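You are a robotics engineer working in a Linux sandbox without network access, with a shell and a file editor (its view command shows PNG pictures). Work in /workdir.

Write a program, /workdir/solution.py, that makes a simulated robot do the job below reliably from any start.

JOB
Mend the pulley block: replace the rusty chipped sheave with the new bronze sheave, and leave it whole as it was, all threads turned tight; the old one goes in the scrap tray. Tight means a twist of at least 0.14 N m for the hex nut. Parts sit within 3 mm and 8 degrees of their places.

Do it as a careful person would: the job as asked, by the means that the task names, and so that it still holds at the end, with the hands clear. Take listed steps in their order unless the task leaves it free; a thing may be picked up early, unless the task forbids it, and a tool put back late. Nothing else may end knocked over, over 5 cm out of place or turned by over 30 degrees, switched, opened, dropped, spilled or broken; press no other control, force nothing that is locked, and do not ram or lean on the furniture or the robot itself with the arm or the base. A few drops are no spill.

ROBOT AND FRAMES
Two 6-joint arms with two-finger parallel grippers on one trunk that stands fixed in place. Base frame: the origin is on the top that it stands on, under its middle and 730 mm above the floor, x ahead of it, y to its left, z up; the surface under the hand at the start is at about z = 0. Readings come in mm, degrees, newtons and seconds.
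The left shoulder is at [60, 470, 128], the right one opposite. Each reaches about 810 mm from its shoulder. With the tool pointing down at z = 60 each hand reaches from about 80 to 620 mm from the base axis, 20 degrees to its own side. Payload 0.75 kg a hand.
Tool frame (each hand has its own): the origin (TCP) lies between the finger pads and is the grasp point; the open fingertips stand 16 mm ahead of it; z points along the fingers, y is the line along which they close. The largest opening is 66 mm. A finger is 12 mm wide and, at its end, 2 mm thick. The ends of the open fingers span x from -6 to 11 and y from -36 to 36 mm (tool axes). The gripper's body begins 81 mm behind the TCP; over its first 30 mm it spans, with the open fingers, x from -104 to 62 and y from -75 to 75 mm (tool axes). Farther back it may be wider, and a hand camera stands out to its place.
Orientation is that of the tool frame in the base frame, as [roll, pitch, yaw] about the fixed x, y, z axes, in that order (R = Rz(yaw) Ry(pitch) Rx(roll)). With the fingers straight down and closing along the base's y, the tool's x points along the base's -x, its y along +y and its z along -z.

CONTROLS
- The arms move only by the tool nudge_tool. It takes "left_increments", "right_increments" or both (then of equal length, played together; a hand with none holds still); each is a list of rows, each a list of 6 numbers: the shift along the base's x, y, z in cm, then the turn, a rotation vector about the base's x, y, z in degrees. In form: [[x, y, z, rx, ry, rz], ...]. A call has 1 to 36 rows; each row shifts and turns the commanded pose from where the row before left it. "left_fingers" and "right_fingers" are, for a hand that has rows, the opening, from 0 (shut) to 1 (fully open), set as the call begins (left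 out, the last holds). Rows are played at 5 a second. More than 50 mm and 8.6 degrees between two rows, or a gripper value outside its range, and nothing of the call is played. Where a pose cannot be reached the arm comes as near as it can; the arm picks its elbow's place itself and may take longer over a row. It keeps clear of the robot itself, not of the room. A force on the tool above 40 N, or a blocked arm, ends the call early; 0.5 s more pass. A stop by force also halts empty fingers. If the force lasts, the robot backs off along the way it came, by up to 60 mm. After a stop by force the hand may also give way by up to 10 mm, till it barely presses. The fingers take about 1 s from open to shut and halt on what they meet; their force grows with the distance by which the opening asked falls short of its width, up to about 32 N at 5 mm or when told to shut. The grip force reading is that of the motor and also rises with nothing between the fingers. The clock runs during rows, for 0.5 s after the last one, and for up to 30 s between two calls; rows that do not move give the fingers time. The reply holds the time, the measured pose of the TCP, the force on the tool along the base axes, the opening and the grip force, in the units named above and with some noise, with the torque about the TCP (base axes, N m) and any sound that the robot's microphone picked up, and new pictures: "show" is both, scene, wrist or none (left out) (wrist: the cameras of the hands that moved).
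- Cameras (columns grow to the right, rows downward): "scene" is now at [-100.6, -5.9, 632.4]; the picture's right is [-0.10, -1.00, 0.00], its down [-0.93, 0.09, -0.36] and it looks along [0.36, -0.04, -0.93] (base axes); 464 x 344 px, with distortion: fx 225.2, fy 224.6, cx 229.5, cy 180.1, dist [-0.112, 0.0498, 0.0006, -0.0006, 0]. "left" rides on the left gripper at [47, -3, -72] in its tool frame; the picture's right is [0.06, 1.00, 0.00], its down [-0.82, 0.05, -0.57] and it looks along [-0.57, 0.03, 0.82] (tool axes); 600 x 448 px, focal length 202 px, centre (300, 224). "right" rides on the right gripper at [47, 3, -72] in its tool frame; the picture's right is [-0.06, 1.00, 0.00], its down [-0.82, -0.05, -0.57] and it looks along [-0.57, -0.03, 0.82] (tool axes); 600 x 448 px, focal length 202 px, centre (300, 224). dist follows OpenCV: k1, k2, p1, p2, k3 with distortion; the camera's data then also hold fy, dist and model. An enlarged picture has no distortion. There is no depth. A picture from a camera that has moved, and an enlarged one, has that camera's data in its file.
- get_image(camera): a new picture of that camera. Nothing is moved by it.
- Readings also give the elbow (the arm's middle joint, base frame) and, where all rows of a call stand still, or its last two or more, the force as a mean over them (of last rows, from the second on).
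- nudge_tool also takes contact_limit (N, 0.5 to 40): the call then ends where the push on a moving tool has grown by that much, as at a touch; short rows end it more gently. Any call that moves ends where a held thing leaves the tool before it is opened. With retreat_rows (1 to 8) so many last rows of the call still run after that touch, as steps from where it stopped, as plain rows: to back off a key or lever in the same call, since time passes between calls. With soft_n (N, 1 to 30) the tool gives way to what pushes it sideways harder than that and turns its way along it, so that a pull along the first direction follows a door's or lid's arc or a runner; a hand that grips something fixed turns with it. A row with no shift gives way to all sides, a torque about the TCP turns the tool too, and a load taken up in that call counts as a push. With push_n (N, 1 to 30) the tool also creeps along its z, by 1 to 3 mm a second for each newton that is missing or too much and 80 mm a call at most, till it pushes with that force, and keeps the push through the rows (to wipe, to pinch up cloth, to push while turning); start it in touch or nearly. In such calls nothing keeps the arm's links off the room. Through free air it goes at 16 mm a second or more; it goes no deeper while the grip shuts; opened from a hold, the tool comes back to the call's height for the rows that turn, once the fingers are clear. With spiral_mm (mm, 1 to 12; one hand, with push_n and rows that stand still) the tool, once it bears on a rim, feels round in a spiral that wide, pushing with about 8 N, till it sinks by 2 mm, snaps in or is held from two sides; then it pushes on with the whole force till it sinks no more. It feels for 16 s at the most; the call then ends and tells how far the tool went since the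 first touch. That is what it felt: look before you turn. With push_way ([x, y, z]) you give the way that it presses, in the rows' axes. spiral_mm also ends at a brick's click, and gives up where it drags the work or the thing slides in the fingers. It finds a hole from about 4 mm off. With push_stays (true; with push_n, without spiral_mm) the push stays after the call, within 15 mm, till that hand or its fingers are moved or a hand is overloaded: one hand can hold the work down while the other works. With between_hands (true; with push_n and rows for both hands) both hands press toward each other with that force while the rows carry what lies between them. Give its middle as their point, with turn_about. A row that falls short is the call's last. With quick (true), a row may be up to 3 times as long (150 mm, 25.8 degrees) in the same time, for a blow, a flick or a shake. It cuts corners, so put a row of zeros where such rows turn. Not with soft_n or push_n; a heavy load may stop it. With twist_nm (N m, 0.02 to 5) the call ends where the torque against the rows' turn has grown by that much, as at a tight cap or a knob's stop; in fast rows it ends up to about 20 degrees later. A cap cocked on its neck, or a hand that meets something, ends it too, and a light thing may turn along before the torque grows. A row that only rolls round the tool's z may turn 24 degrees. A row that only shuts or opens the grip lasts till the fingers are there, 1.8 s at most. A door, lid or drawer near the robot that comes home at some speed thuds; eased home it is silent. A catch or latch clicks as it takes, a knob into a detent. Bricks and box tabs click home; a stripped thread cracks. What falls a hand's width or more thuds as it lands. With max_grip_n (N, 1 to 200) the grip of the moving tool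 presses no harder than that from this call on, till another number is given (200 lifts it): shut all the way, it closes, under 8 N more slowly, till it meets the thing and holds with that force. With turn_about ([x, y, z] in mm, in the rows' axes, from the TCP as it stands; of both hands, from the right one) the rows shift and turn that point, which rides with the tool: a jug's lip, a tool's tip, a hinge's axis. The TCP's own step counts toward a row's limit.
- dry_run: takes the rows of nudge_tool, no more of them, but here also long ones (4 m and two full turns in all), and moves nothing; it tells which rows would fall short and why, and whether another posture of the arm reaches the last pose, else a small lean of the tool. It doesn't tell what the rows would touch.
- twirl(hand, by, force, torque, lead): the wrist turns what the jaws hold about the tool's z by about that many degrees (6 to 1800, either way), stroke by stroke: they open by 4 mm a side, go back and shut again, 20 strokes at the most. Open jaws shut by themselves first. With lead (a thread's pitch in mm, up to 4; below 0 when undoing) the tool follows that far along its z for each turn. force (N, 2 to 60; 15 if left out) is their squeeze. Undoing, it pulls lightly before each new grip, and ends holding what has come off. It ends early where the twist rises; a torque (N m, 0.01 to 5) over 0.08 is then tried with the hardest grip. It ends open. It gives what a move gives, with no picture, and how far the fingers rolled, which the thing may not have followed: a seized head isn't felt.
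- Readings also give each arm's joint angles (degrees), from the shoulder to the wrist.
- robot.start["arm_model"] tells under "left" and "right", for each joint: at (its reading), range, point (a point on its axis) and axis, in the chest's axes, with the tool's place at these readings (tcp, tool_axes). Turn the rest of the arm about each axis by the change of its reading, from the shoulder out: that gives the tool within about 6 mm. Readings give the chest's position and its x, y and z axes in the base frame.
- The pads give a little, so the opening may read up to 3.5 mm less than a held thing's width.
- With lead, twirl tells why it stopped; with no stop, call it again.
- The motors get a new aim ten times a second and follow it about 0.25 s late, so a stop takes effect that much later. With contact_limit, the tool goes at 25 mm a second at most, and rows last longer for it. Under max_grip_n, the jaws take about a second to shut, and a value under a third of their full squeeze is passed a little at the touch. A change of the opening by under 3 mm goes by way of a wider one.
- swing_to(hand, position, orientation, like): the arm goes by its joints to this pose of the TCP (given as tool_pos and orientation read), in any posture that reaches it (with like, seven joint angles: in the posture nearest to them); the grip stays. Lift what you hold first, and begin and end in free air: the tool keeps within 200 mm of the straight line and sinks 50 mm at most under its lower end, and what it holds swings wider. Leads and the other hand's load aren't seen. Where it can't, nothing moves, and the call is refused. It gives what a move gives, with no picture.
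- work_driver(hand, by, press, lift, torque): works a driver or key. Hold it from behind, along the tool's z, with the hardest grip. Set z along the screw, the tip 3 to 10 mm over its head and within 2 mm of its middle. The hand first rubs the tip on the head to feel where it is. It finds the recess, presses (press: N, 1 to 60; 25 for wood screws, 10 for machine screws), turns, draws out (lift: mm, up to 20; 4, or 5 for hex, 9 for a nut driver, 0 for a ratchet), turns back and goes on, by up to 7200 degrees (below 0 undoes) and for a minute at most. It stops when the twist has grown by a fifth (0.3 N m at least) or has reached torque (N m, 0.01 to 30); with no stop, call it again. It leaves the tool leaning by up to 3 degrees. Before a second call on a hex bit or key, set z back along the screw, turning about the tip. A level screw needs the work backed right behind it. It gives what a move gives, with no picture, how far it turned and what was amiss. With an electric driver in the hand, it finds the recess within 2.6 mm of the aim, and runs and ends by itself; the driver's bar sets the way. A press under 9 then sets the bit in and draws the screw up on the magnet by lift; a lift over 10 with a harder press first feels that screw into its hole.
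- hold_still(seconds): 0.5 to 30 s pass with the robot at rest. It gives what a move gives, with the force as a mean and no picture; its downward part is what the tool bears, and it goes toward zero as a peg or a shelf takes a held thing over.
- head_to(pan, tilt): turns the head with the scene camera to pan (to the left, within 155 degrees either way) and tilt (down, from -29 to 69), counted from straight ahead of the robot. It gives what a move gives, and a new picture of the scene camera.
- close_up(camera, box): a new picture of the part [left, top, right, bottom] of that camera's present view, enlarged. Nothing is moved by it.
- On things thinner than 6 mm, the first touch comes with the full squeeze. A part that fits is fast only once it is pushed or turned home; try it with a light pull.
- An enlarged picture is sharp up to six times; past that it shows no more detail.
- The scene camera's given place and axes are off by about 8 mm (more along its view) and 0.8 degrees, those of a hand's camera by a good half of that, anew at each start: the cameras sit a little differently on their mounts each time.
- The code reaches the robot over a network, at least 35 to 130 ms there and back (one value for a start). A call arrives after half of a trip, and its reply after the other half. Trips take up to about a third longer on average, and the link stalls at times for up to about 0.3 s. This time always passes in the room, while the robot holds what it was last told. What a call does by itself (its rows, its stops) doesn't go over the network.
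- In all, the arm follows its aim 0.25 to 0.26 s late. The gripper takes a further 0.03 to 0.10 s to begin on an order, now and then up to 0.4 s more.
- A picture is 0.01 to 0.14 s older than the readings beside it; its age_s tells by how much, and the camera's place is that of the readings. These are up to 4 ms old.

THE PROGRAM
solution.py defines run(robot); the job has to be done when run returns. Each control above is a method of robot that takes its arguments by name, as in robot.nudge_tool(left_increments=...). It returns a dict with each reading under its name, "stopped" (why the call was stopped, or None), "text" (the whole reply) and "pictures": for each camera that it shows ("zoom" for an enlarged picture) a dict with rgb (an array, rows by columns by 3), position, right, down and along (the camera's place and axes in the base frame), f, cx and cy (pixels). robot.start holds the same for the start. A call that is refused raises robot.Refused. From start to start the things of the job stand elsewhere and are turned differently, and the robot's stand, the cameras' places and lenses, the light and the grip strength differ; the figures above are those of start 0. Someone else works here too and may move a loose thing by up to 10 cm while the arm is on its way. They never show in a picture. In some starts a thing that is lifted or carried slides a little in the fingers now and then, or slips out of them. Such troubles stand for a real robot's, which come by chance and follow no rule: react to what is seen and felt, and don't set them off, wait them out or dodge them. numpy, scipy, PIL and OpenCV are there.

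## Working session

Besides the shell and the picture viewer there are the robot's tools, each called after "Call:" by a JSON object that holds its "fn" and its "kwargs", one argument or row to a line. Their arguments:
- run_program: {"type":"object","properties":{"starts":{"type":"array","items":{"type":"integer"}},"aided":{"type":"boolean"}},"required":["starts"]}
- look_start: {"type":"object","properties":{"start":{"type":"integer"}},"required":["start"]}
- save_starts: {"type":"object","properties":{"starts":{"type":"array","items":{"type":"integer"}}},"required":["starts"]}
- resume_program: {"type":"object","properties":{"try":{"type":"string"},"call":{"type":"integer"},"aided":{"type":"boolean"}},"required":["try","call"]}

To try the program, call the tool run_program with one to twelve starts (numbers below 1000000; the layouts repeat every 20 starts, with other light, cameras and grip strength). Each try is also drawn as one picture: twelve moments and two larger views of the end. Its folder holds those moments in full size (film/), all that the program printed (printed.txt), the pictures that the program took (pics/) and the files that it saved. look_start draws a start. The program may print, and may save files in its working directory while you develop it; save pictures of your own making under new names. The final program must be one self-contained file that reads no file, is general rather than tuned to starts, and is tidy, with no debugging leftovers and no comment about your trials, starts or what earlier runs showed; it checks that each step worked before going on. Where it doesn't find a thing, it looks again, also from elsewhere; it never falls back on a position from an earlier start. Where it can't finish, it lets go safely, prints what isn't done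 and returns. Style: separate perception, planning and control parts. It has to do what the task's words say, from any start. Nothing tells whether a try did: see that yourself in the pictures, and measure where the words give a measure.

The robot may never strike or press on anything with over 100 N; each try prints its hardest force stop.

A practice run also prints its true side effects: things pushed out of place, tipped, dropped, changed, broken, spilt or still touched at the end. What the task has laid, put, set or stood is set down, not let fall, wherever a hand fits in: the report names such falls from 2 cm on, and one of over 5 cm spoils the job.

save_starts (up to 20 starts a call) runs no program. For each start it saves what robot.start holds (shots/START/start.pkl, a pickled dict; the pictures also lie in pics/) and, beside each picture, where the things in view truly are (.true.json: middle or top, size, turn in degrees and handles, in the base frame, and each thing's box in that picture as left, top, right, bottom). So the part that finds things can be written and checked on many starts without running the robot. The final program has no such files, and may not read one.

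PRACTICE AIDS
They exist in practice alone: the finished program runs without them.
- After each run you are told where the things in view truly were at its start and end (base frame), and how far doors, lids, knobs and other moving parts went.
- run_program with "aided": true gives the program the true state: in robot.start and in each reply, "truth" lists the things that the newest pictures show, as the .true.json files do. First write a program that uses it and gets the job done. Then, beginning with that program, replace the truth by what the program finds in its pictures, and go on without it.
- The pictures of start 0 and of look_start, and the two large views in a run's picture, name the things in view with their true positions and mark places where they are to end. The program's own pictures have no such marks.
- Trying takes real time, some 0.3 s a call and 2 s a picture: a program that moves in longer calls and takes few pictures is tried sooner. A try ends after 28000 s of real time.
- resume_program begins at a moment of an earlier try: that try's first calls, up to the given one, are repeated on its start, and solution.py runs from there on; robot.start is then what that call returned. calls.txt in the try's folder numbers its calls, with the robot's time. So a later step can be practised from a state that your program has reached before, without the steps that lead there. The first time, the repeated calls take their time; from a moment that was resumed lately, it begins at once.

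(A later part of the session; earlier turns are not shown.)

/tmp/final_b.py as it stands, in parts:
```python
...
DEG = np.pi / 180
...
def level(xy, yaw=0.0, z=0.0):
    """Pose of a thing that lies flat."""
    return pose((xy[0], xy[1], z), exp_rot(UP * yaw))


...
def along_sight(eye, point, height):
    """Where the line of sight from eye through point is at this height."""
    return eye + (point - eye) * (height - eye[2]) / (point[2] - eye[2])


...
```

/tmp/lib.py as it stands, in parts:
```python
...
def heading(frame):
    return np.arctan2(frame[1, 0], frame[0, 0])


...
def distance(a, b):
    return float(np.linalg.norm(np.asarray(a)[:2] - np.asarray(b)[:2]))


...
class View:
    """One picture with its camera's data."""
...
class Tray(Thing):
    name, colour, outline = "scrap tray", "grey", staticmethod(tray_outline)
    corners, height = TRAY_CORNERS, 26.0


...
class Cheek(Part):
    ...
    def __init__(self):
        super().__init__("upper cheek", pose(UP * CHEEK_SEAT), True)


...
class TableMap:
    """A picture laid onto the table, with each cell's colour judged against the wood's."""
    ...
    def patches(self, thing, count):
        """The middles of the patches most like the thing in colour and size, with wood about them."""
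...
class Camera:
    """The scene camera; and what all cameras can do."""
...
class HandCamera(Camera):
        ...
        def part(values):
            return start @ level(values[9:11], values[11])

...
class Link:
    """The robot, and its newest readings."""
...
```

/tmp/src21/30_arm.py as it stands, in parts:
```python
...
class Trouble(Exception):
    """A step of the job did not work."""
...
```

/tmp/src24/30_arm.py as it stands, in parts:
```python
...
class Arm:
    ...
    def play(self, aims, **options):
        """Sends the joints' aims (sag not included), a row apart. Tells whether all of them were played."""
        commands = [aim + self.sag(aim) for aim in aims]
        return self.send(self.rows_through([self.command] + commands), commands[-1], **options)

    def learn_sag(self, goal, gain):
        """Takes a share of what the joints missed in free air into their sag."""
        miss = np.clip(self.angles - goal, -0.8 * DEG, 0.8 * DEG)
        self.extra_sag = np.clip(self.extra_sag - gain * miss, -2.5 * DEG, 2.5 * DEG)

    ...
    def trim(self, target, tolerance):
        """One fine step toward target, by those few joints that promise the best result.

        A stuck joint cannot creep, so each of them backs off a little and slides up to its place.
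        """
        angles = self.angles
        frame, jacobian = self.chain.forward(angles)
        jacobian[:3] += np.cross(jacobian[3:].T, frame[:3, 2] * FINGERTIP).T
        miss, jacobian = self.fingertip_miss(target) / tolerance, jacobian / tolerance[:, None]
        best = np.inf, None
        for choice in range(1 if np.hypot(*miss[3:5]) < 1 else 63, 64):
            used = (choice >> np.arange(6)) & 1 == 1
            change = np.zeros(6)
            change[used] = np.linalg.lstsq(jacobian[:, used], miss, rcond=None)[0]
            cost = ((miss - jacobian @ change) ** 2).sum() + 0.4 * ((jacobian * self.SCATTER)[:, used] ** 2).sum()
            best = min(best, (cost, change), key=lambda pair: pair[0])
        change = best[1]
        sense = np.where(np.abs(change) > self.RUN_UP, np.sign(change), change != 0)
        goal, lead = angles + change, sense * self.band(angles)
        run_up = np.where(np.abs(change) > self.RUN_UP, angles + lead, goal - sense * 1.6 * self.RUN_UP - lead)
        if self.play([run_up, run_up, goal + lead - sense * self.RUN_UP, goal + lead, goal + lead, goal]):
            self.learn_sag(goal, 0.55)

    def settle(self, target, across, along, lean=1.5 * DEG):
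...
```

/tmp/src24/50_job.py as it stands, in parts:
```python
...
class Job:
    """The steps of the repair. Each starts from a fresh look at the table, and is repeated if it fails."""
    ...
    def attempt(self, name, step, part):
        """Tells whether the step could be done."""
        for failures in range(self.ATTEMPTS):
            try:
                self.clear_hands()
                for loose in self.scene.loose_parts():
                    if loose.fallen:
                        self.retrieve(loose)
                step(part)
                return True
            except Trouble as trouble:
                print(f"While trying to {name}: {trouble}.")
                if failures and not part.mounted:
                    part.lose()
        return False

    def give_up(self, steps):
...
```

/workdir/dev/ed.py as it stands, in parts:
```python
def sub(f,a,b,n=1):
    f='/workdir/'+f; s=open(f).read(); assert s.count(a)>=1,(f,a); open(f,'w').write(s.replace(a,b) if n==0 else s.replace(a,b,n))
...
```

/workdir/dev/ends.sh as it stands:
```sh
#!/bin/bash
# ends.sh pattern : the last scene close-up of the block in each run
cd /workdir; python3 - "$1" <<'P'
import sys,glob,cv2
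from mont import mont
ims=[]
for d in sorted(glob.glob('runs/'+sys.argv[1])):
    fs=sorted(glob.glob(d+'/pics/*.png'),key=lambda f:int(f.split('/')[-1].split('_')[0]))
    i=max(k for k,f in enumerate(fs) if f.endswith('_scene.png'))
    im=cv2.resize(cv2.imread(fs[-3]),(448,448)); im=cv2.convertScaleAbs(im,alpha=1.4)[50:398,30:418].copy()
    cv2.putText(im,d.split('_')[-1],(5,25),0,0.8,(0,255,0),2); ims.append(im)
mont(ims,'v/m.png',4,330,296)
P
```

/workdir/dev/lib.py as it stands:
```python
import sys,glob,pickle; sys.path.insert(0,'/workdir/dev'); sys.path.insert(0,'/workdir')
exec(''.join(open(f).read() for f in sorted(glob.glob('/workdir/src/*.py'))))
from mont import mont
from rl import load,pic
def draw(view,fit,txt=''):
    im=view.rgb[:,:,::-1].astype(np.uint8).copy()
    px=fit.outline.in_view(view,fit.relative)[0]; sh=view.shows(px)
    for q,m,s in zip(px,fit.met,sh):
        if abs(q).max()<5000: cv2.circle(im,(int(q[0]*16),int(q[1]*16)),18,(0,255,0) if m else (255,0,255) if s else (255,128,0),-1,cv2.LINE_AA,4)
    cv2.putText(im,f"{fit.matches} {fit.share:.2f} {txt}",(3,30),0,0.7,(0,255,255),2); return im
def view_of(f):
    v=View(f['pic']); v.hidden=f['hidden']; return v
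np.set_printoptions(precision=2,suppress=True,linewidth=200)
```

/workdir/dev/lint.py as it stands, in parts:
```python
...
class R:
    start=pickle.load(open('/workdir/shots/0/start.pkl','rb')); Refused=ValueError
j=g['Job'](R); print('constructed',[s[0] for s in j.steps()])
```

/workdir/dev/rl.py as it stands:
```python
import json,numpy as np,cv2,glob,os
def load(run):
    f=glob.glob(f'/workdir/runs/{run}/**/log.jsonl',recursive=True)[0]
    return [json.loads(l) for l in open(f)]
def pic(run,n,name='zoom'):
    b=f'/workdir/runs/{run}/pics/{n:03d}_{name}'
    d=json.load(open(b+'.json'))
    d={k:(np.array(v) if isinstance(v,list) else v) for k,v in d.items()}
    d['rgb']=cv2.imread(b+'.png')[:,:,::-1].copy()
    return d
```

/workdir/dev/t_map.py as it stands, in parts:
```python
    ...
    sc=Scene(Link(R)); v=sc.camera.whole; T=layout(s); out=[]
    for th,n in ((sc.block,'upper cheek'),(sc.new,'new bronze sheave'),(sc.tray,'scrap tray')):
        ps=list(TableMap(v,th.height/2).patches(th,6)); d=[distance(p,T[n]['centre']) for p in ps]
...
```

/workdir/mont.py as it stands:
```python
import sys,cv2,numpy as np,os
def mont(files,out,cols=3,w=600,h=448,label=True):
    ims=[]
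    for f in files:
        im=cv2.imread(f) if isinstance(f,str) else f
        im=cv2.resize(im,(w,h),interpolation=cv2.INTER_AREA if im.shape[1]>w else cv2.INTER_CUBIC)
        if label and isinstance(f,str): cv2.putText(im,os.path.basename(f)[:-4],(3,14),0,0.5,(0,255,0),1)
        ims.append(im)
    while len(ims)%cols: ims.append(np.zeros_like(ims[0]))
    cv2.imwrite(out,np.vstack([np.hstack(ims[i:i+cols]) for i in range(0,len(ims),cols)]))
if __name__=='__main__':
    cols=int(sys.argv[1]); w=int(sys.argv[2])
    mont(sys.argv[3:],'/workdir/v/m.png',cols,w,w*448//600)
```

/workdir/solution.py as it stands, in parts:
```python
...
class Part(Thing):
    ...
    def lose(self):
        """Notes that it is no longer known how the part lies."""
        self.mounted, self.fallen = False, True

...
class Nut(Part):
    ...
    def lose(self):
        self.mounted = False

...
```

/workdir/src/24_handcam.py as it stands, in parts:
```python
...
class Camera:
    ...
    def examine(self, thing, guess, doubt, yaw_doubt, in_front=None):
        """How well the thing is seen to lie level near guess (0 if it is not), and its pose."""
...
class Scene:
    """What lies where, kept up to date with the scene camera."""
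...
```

```bash
cd /workdir; cat > /tmp/t25.py <<'EOF'
import sys,time; sys.path.insert(0,'/workdir/dev')
from lib import *
import lib,collections
G={}; exec(open('/tmp/final_b.py').read(),G)
A=pickle.load(open(f'/tmp/tails{sys.argv[1]}.pkl','rb'))[0]
rng=np.random.default_rng(0); res=collections.defaultdict(list)
for e in A[::2]:
    for shape,doubt,yd in ('loose_nut_outline',15.0,30*DEG),('sheave_outline',15.0,0.0),('cheek_outline',15.0,30*DEG):
        if e['shape']==shape or shape[:5]=='cheek' and 'block' in e['shape']: continue
        g=e['guess']@level(rng.normal(size=2)*10)
        row=[]
        for fl in G['fit_level'],lib.fit_level:
            f,fit=fl(view_of(e),getattr(lib,shape),g,doubt,yd,0.0); row+= [fit.share,fit.good]
        res[shape,e['shape']].append(row)
for e in A:
    if e['shape']=='tray_outline':
        row=[]
        for fl in G['fit_level'],lib.fit_level:
            f,fit=fl(view_of(e),tray_outline,e['found']@level((0,0),np.pi/2),8.0,0,0.0); f,f2=fl(view_of(e),tray_outline,e['found'],8.0,0,0.0); row+= [fit.share,f2.share]
        print('tray',np.array(row),end='; ')
print()
for k,v in sorted(res.items()):
    v=np.array(v); print(k,len(v),v.mean(0),v.max(0)[::2])
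EOF
(OMP_NUM_THREADS=1 python3 /tmp/t25.py 0 > /tmp/o23 2>&1 & OMP_NUM_THREADS=1 python3 /tmp/t25.py 1 > /tmp/o24 2>&1; wait); cat /tmp/o23 /tmp/o24; grep -n "Outline(" src/22_shapes.py
```

```text
tray [0.99 0.71 0.99 0.71]; tray [0.71 0.98 0.71 0.98]; tray [0.69 0.97 0.69 0.97]; tray [0.97 0.69 0.97 0.69]; tray [1.   0.75 1.   0.75]; tray [0.75 1.   0.75 1.  ]; tray [0.74 1.   0.74 1.  ]; tray [1.   0.74 1.   0.74]; tray [1.   0.74 1.   0.74]; tray [0.73 1.   0.74 1.  ]; tray [0.74 0.8  0.74 0.8 ]; tray [1.   0.73 1.   0.74]; tray [0.94 0.72 0.94 0.72]; tray [0.71 0.82 0.71 0.82]; tray [0.71 0.74 0.72 0.77]; tray [0.77 0.72 0.77 0.72]; tray [0.5 1.  0.5 1. ]; tray [0.51 1.   0.58 1.  ]; tray [0.99 0.73 0.99 0.73]; tray [0.73 0.99 0.73 0.99]; tray [0.73 0.97 0.73 0.97]; tray [0.97 0.73 0.97 0.74]; 
('cheek_outline', 'sheave_outline') 1 [0.14 0.   0.14 0.  ] [0.14 0.14]
('cheek_outline', 'tray_outline') 11 [0.07 0.   0.08 0.  ] [0.14 0.16]
('loose_nut_outline', 'block_with_sheave_outline') 8 [0.48 0.   0.51 0.  ] [0.54 0.56]
('loose_nut_outline', 'cheek_outline') 1 [0.23 0.   0.29 0.  ] [0.23 0.29]
('loose_nut_outline', 'closed_block_outline') 21 [0.45 0.1  0.49 0.19] [0.64 0.64]
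('loose_nut_outline', 'open_block_outline') 12 [0.43 0.   0.46 0.  ] [0.58 0.59]
('loose_nut_outline', 'sheave_outline') 1 [0.38 0.   0.38 0.  ] [0.38 0.38]
('loose_nut_outline', 'tray_outline') 11 [0.12 0.   0.13 0.  ] [0.35 0.36]
('sheave_outline', 'block_with_sheave_outline') 8 [0.84 0.88 0.84 0.88] [0.91 0.92]
('sheave_outline', 'cheek_outline') 1 [0.44 0.   0.44 0.  ] [0.44 0.44]
('sheave_outline', 'closed_block_outline') 21 [0.36 0.   0.4  0.  ] [0.44 0.48]
('sheave_outline', 'open_block_outline') 12 [0.38 0.   0.41 0.  ] [0.46 0.47]
('sheave_outline', 'tray_outline') 11 [0.34 0.36 0.35 0.36] [0.82 0.83]
tray [0.5  1.   0.74 1.  ]; tray [0.61 1.   0.74 1.  ]; tray [1.   0.61 1.   0.73]; tray [0.5  0.87 0.71 0.87]; tray [0.5  0.87 0.71 0.87]; tray [0.51 0.93 0.73 0.93]; tray [0.5  0.94 0.73 0.94]; tray [0.5  1.   0.74 1.  ]; tray [0.5  1.   0.73 1.  ]; tray [0.96 0.73 0.96 0.74]; tray [0.74 0.96 0.74 0.96]; tray [0.74 0.94 0.74 0.94]; tray [0.91 0.73 0.91 0.74]; tray [0.5  0.86 0.71 0.86]; tray [0.5  0.74 0.74 0.91]; tray [0.5  1.   0.74 1.  ]; 
('cheek_outline', 'loose_nut_outline') 4 [0.11 0.   0.11 0.  ] [0.14 0.14]
('cheek_outline', 'sheave_outline') 9 [0.12 0.   0.13 0.  ] [0.16 0.16]
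('cheek_outline', 'tray_outline') 9 [0.08 0.   0.09 0.  ] [0.16 0.16]
('loose_nut_outline', 'block_with_sheave_outline') 5 [0.48 0.   0.54 0.  ] [0.55 0.56]
('loose_nut_outline', 'cheek_outline') 3 [0.56 0.67 0.57 0.67] [0.7 0.7]
('loose_nut_outline', 'closed_block_outline') 17 [0.48 0.24 0.52 0.24] [0.88 0.88]
('loose_nut_outline', 'open_block_outline') 11 [0.44 0.   0.48 0.  ] [0.53 0.59]
('loose_nut_outline', 'sheave_outline') 9 [0.49 0.   0.51 0.  ] [0.59 0.59]
('loose_nut_outline', 'tray_outline') 9 [0.12 0.   0.17 0.  ] [0.31 0.31]
('sheave_outline', 'block_with_sheave_outline') 5 [0.89 1.   0.89 1.  ] [0.91 0.91]
('sheave_outline', 'cheek_outline') 3 [0.47 0.   0.47 0.  ] [0.49 0.5 ]
('sheave_outline', 'closed_block_outline') 17 [0.37 0.   0.4  0.  ] [0.49 0.48]
('sheave_outline', 'loose_nut_outline') 4 [0.19 0.   0.23 0.  ] [0.25 0.32]
('sheave_outline', 'open_block_outline') 11 [0.36 0.   0.41 0.  ] [0.44 0.46]
('sheave_outline', 'tray_outline') 9 [0.4  0.44 0.43 0.44] [0.81 0.82]
57:    outline = Outline()
64:    outline = Outline()
86:    outline = Outline(least_share=0.72)
93:    outline = Outline()
101:    outline = Outline(least_share=0.62)
113:    outline = Outline(least_share=0.61)
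128:    outline = Outline()
144:    outline = Outline()
```

```bash
cd /workdir; cat shots/1000/pics/000_scene.true.json | head -c 900; cat > /tmp/t26.py <<'EOF'
import sys,time,json,os; sys.path.insert(0,'/workdir/dev')
from lib import *
import collections
c=collections.Counter()
for n in sorted(os.listdir('/workdir/shots'),key=int):
    st=pickle.load(open(f'/workdir/shots/{n}/start.pkl','rb'))
    class R: start=st; Refused=ValueError
    s=Scene(Link(R)); v=s.camera.whole
    T=json.load(open(f'/workdir/shots/{n}/pics/000_scene.true.json'))
    T=T if isinstance(T,list) else T['things']
    for nm,th in ('upper cheek',s.block),('scrap tray',s.tray),('new bronze sheave',s.new):
        t=[e for e in T if e['name']==nm]
        if not t: continue
        d=[distance(p,t[0]['middle']) for p in TableMap(v,th.height/2).patches(th,6)]
        r=next((i for i,x in enumerate(d) if x<40),-1); c[nm,r]+=1
        if r<0 or r>1: print(n,nm,np.round(d))
print(sorted(c.items()))
EOF
python3 /tmp/t26.py; awk '{print $4}' runs/032_start88/calls.txt | cut -c1 | tr -d '\n' | fold -w 100; echo; ls runs/032_start88/pics | grep scene.png | tr '\n' ' '
```

```text
{"time_s": 0.0, "things": [{"name": "hook block", "centre": [125.0, 39.0, 26.0], "size": [225.0, 78.0, 51.0], "yaw": -77.0, "tilt": 0, "foot_top_z": [0.0, 51.0], "box": [156, 176, 220, 220]}, {"name": "new bronze sheave", "centre": [305.0, -16.0, 10.0], "size": [56.0, 56.0, 20.0], "yaw": -66.0, "tilt": 0, "foot_top_z": [0.0, 20.0], "box": [183, 137, 200, 153]}, {"name": "upper cheek", "centre": [112.0, 84.0, 35.0], "size": [132.0, 58.0, 12.0], "yaw": -77.0, "tilt": 0, "foot_top_z": [28.0, 41.0], "box": [151, 189, 195, 218]}, {"name": "scrap", "top": [190.0, -181.0, 4.0], "size": [104.0, 114.0], "yaw": -59.0}, {"name": "spanner",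 "centre": [336.0, 217.0, 4.0], "size": [174.0, 30.0, 9.0], "yaw": -6.0, "tilt": 1, "foot_top_z": [-2.0, 9.0], "handles": [[337.0, 216.0, 4.0]], "box": [121, 136, 130, 179]}, {"name": "pulley block leaflet", "centre": [553.0, 92.0, 133.0], "size": [420.0, 193.0, 2ssnnhcnccncncncncnncnccnncnnnnnnccnnnnnnnnnnnnnnnccnnnnnnnnnnnnnnnccnnnncncnnnnnnhcnncnccnncnnnnnnnn
ccnnnnnnccnnnnnnnnccnnnnnnccnnnnnnnnnnnnccnnnncncnnnnnnhcnncncncnnncncnnnnnnhcccccccncncncnncnccnnnn
nnhcccchccnccncncncncncncncnnncncnnnnnnhccncncncnnncnccncncncncnnnnnnhccncncncnnncnccnncncnnnnnnnhcc
ncncncnnnncncccncncncncncncncncncncncnnnnnccnnnnccnnnnnnnnnnnnccnnnnnccnnnnnnnnnnccnnnnnnnnnccnnnnns
nccnnnnnnnnnnnnnnhcnncnccncnnnnsnccnnnnnnnsnccnnnnnnnnccnnnnnnnnnnnnnnnhccnncncncnnnncncccncnnnnnccn
nnnnnnnccnnnnnnccnnnnccnnnnnnnccnnnnnccnnsnccnnnsnccnnnnnsnccnnnnnnhcccc
000_scene.png 006_scene.png 102_scene.png 186_scene.png 209_scene.png 236_scene.png 241_scene.png 275_scene.png 306_scene.png 335_scene.png 461_scene.png 516_scene.png 615_scene.png Traceback (most recent call last):
  File "/tmp/t26.py", line 14, in <module>
    d=[distance(p,t[0]['middle']) for p in TableMap(v,th.height/2).patches(th,6)]
                  ~~~~^^^^^^^^^^
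KeyError: 'middle'
```

```bash
cd /workdir; sed -i "s/\['middle'\]/['centre']/" /tmp/t26.py; python3 /tmp/t26.py; sed -n 385,432p runs/032_start88/calls.txt | tr '\n' ';'; cd runs/032_start88/pics; python3 /workdir/mont.py 4 380 $(ls $PWD/*_zoom.png | awk -F/ '{n=substr($NF,1,3)+0; if (n>=395 && n<=475) print}')
```

```text
[(('new bronze sheave', 0), 81), (('scrap tray', 0), 81), (('upper cheek', 0), 81)]
385 582.9 s nudge_tool;386 584.7 s nudge_tool;387 586.6 s nudge_tool;388 587.8 s nudge_tool;389 589.8 s nudge_tool;390 596.6 s nudge_tool;391 597.7 s nudge_tool;392 600.9 s nudge_tool;393 601.0 s close_up;394 601.3 s close_up;395 602.4 s nudge_tool;396 604.2 s nudge_tool;397 606.0 s nudge_tool;398 607.3 s nudge_tool;399 613.5 s nudge_tool;400 614.4 s swing_to;401 615.4 s nudge_tool;402 615.5 s close_up;403 615.9 s close_up;404 616.9 s nudge_tool;405 618.8 s nudge_tool;406 620.6 s nudge_tool;407 622.4 s nudge_tool;408 624.4 s nudge_tool;409 626.2 s nudge_tool;410 628.0 s nudge_tool;411 629.3 s nudge_tool;412 630.5 s nudge_tool;413 631.3 s nudge_tool;414 632.4 s nudge_tool;415 634.0 s nudge_tool;416 635.4 s nudge_tool;417 638.9 s nudge_tool;418 640.0 s head_to;419 640.2 s close_up;420 642.1 s nudge_tool;421 645.7 s nudge_tool;422 645.8 s close_up;423 647.9 s nudge_tool;424 648.0 s close_up;425 648.3 s close_up;426 650.2 s nudge_tool;427 650.4 s close_up;428 652.3 s nudge_tool;429 654.1 s nudge_tool;430 655.4 s nudge_tool;431 656.5 s nudge_tool;432 657.3 s swing_to;
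```

View /workdir/v/m.png

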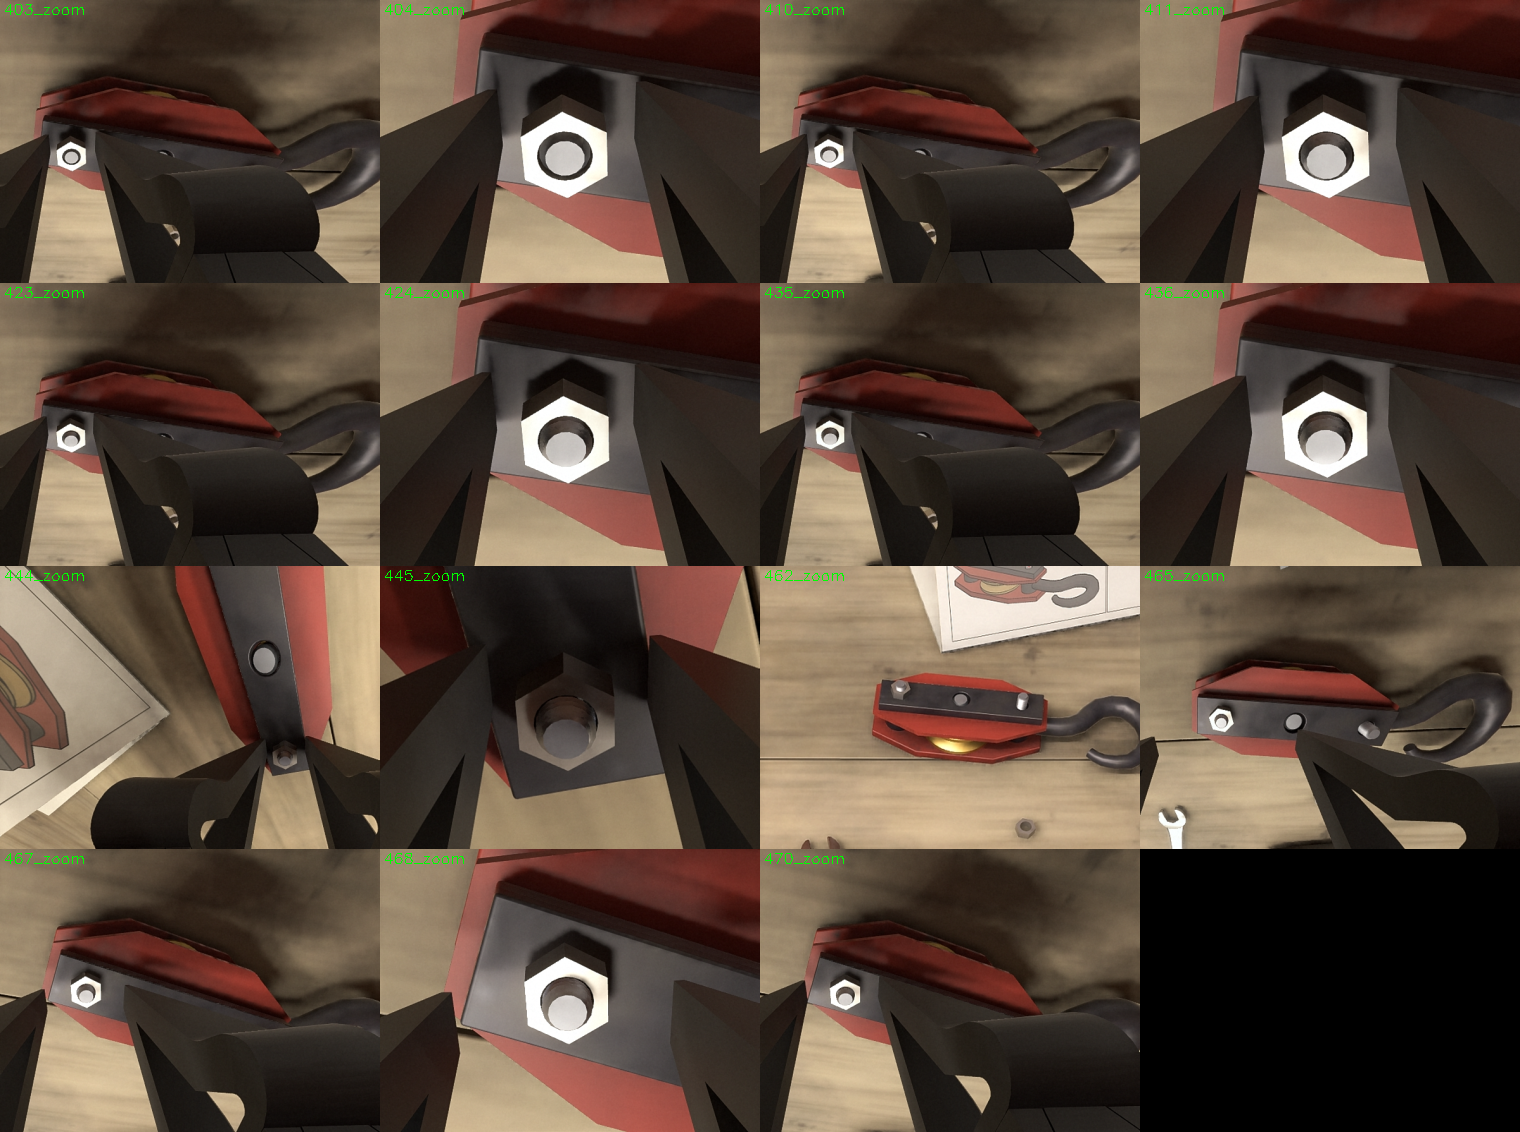

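```bash
cd /workdir; for d in runs/02[2-9]*; do [ -f $d/out.txt ] && grep -B2 " trim err" $d/out.txt | grep -E "nudge_tool t=|swing_to t=" | sed "s|^|$d |" | cut -c1-220; done | head -20; grep -h " trim err" runs/02[2-9]*/out.txt | wc -l
```

```text
1573
```

```bash
cd /workdir; PYTHONPATH=$PYTHONPATH:dev python3 - <<'EOF'
from ed import *
sub('src/30_arm.py','''        if self.play([run_up, run_up, goal + lead - sense * self.RUN_UP, goal + lead, goal + lead, goal]):
            self.learn_sag(goal, 0.55)
''','''        if not self.play([run_up, run_up, goal + lead - sense * self.RUN_UP, goal + lead, goal + lead, goal]):
            raise Trouble(f"the {self.side} hand was stopped short of its place")
        self.learn_sag(goal, 0.55)
''')
sub('src/50_job.py','''                if failures and not part.mounted:
                    part.lose()
        return False
''','''                if failures:
                    self.doubt(part)
        return False

    def doubt(self, part):
        """Stops trusting what was learnt of the arms, and of how a loose part lies."""
        for hand in self.hands:
            hand.calibrated = False
        if not part.mounted:
            part.lose()
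''')
EOF
cat src/*.py > solution.py; python3 dev/lint.py; cat > /tmp/t27.py <<'EOF'
import sys,time,os; sys.path.insert(0,'/workdir/dev')
from lib import *
ref=np.load('/tmp/mounts.npy'); d=[]
for n in sorted(os.listdir('/workdir/shots'),key=int):
    st=pickle.load(open(f'/workdir/shots/{n}/start.pkl','rb'))
    class R: start=st; Refused=ValueError
    for h in Job(R).hands: d.append(np.linalg.norm(h.camera.mount[:3,3]-ref[len(d),12:15]))
print(len(d),np.mean(d),np.max(d))
EOF
python3 /tmp/t27.py; dev/ends.sh '032*'; ./mk.sh
```

```text
unused local attitudes yaws
unused local attitudes pitches
unused local roll_range angles
unknown attrs ['Refused', 'jac']
never used []
long lines 0
constructed ['take off the first nut', 'take off the second nut', 'take off the upper cheek', 'put the rusty sheave in the scrap tray', 'put on the bronze sheave', 'put on the upper cheek', 'screw the first nut tight', 'screw the second nut tight', 'look over the finished work']
162 0.029292335223812374 0.08534702200869008
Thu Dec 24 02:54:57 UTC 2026
```

View /workdir/v/m.png

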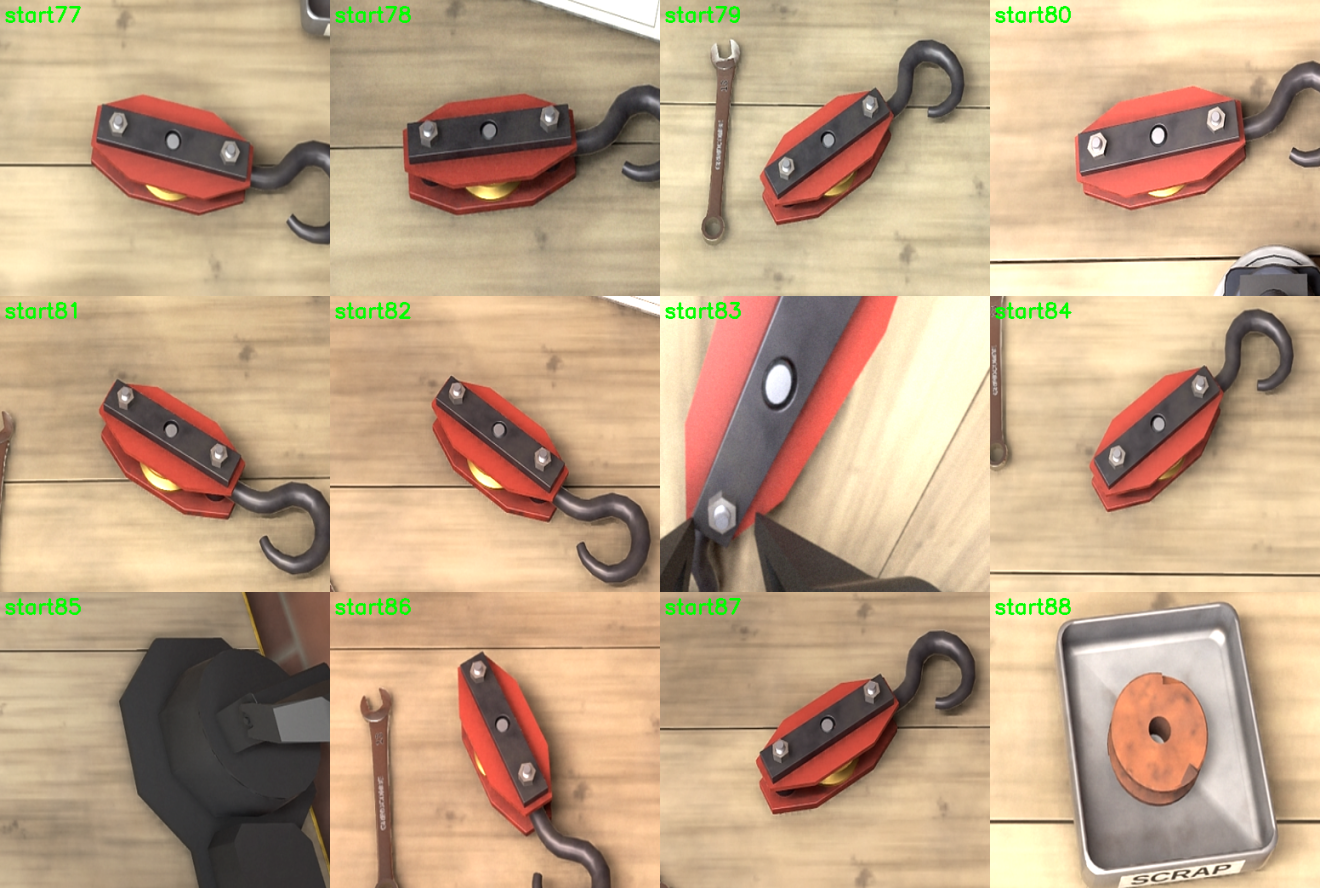

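```bash
cd /workdir; cat dev/ends.sh; for s in 85 88; do ls runs/032_start$s/pics/*.png | tail -11; done | tr '\n' ' '; python3 mont.py 5 300 $(ls runs/032_start85/pics/*.png | tail -10) $(ls runs/032_start88/pics/*.png | tail -5)
```

```text
#!/bin/bash
# ends.sh pattern : the last scene close-up of the block in each run
cd /workdir; python3 - "$1" <<'P'
import sys,glob,cv2
from mont import mont
ims=[]
for d in sorted(glob.glob('runs/'+sys.argv[1])):
    fs=sorted(glob.glob(d+'/pics/*.png'),key=lambda f:int(f.split('/')[-1].split('_')[0]))
    i=max(k for k,f in enumerate(fs) if f.endswith('_scene.png'))
    im=cv2.resize(cv2.imread(fs[-3]),(448,448)); im=cv2.convertScaleAbs(im,alpha=1.4)[50:398,30:418].copy()
    cv2.putText(im,d.split('_')[-1],(5,25),0,0.8,(0,255,0),2); ims.append(im)
mont(ims,'v/m.png',4,330,296)
P
runs/032_start85/pics/573_zoom.png runs/032_start85/pics/580_scene.png runs/032_start85/pics/581_zoom.png runs/032_start85/pics/582_zoom.png runs/032_start85/pics/583_zoom.png runs/032_start85/pics/584_zoom.png runs/032_start85/pics/585_zoom.png runs/032_start85/pics/586_zoom.png runs/032_start85/pics/587_zoom.png runs/032_start85/pics/588_zoom.png runs/032_start85/pics/589_zoom.png runs/032_start88/pics/591_zoom.png runs/032_start88/pics/592_zoom.png runs/032_start88/pics/598_zoom.png runs/032_start88/pics/599_zoom.png runs/032_start88/pics/607_zoom.png runs/032_start88/pics/608_zoom.png runs/032_start88/pics/615_scene.png runs/032_start88/pics/616_zoom.png runs/032_start88/pics/617_zoom.png runs/032_start88/pics/618_zoom.png runs/032_start88/pics/619_zoom.png 
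```

View /workdir/v/m.png

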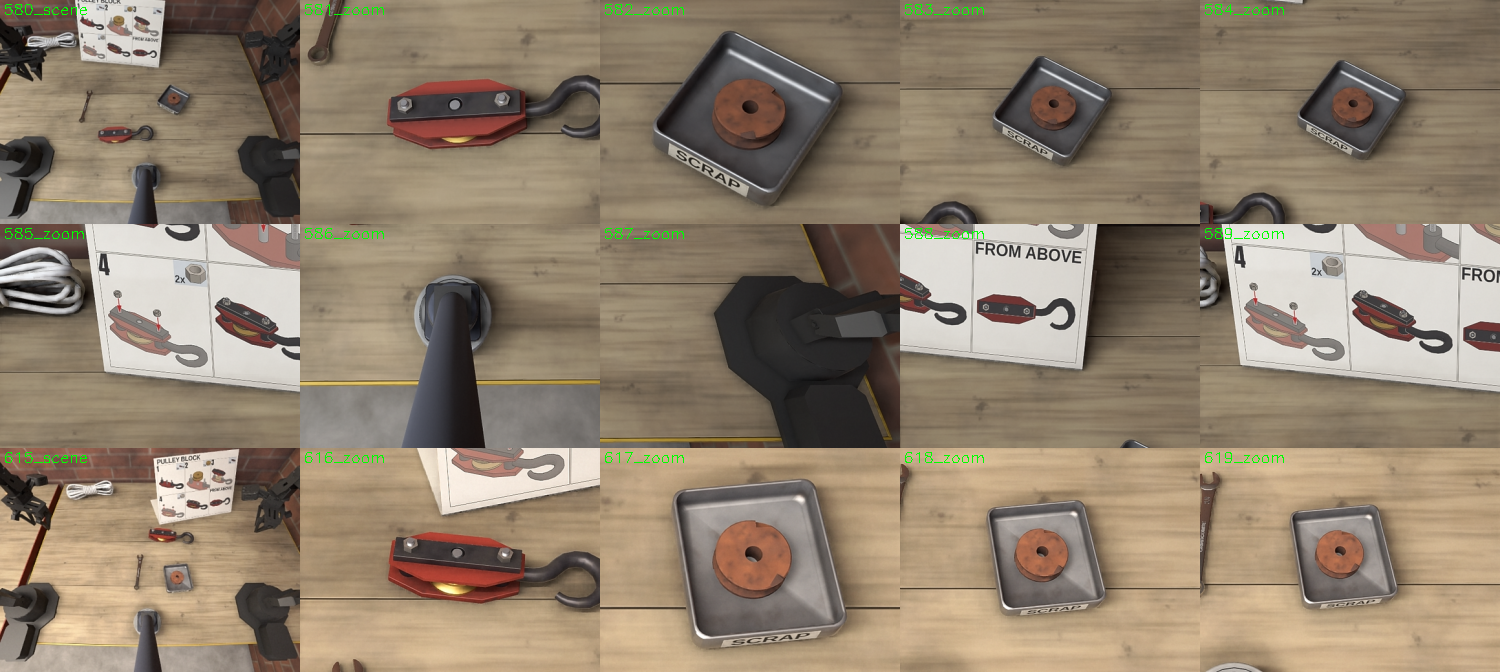

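```bash
cd /workdir; sed -i 's/fs\[-3\]/fs[i+1]/' dev/ends.sh; cat > /tmp/t28.py <<'EOF'
import sys,time,json,os; sys.path.insert(0,'/workdir/dev')
from lib import *
c=Camera.__new__(Camera)
for n in range(583,590):
    v=View(pic('032_start85',n)); c.look_at=lambda p:v
    ray=v.camera[:3,:3]@np.r_[(v.size/2-v.centre)/v.focal,1]; p=along_sight(v.camera[:3,3],v.camera[:3,3]+ray,13)
    t=time.time(); s,f=c.examine(Tray(),level(p),26.0,np.pi); print(n,round(s,2),f[:2,3],round(heading(f)/DEG),round(time.time()-t,1))
rows=[]
for n in sorted(os.listdir('/workdir/shots'),key=int):
    st=pickle.load(open(f'/workdir/shots/{n}/start.pkl','rb'))
    class R: start=st; Refused=ValueError
    s=Scene(Link(R)); v=s.camera.whole
    T=json.load(open(f'/workdir/shots/{n}/pics/000_scene.true.json'))['things']; a=[];b=[]
    for nm,th in ('upper cheek',s.block),('scrap tray',s.tray),('new bronze sheave',s.new):
        t=[e for e in T if e['name']==nm][0]['centre']; p=next(TableMap(v,th.height/2).patches(th,6)); a.append(t[0]+1j*t[1]); b.append(p[0]+1j*p[1])
    a=np.array(a);b=np.array(b); k=np.vdot(a-a.mean(),b-b.mean())/np.vdot(a-a.mean(),a-a.mean())
    rows.append((int(n),(abs(k)-1)*100,np.angle(k)/DEG,(b-a).mean().real,(b-a).mean().imag,*[st['pictures'][c]['rgb'][:150].mean() for c in ('scene','left','right')]))
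rows=np.array(rows); print(rows.mean(0),rows.std(0))
for c in 1,3,4,5,6,7:
    o=np.argsort(rows[:,c]); print(c,rows[o[[0,1,-2,-1]]][:,[0,c]].ravel())
EOF
python3 /tmp/t28.py
```

```text
583 1.0 [ 333.16 -108.97] 56 0.8
584 1.0 [ 333.18 -108.98] 56 0.6
585 0.0 [626.25 303.43] 106 0.6
586 0.0 [-5.65 12.43] 41 0.6
587 0.0 [  60.21 -404.22] 90 0.7
588 0.0 [589.     2.32] -7 0.7
589 0.0 [600.25 248.89] 48 0.7
[765.96   0.45   0.28  -0.73  -0.01  95.53 135.4  121.24] [445.79   1.64   0.56   7.94   6.8   10.95  14.78  12.12]
1 [1048.     -5.86 1028.     -3.6  1055.      3.4  1004.      3.49]
3 [1023.    -17.   1018.    -15.67 1009.     17.33   14.     19.67]
4 [1004.    -15.33 1013.    -14.67 1017.     12.33 1041.     14.67]
5 [   4.     73.86 1035.     78.45 1055.    118.57 1034.    141.63]
6 [1022.    103.99 1023.    105.43 1036.    165.08 1034.    193.1 ]
7 [1054.    100.3     3.    102.3  1047.    150.23 1003.    150.41]
```

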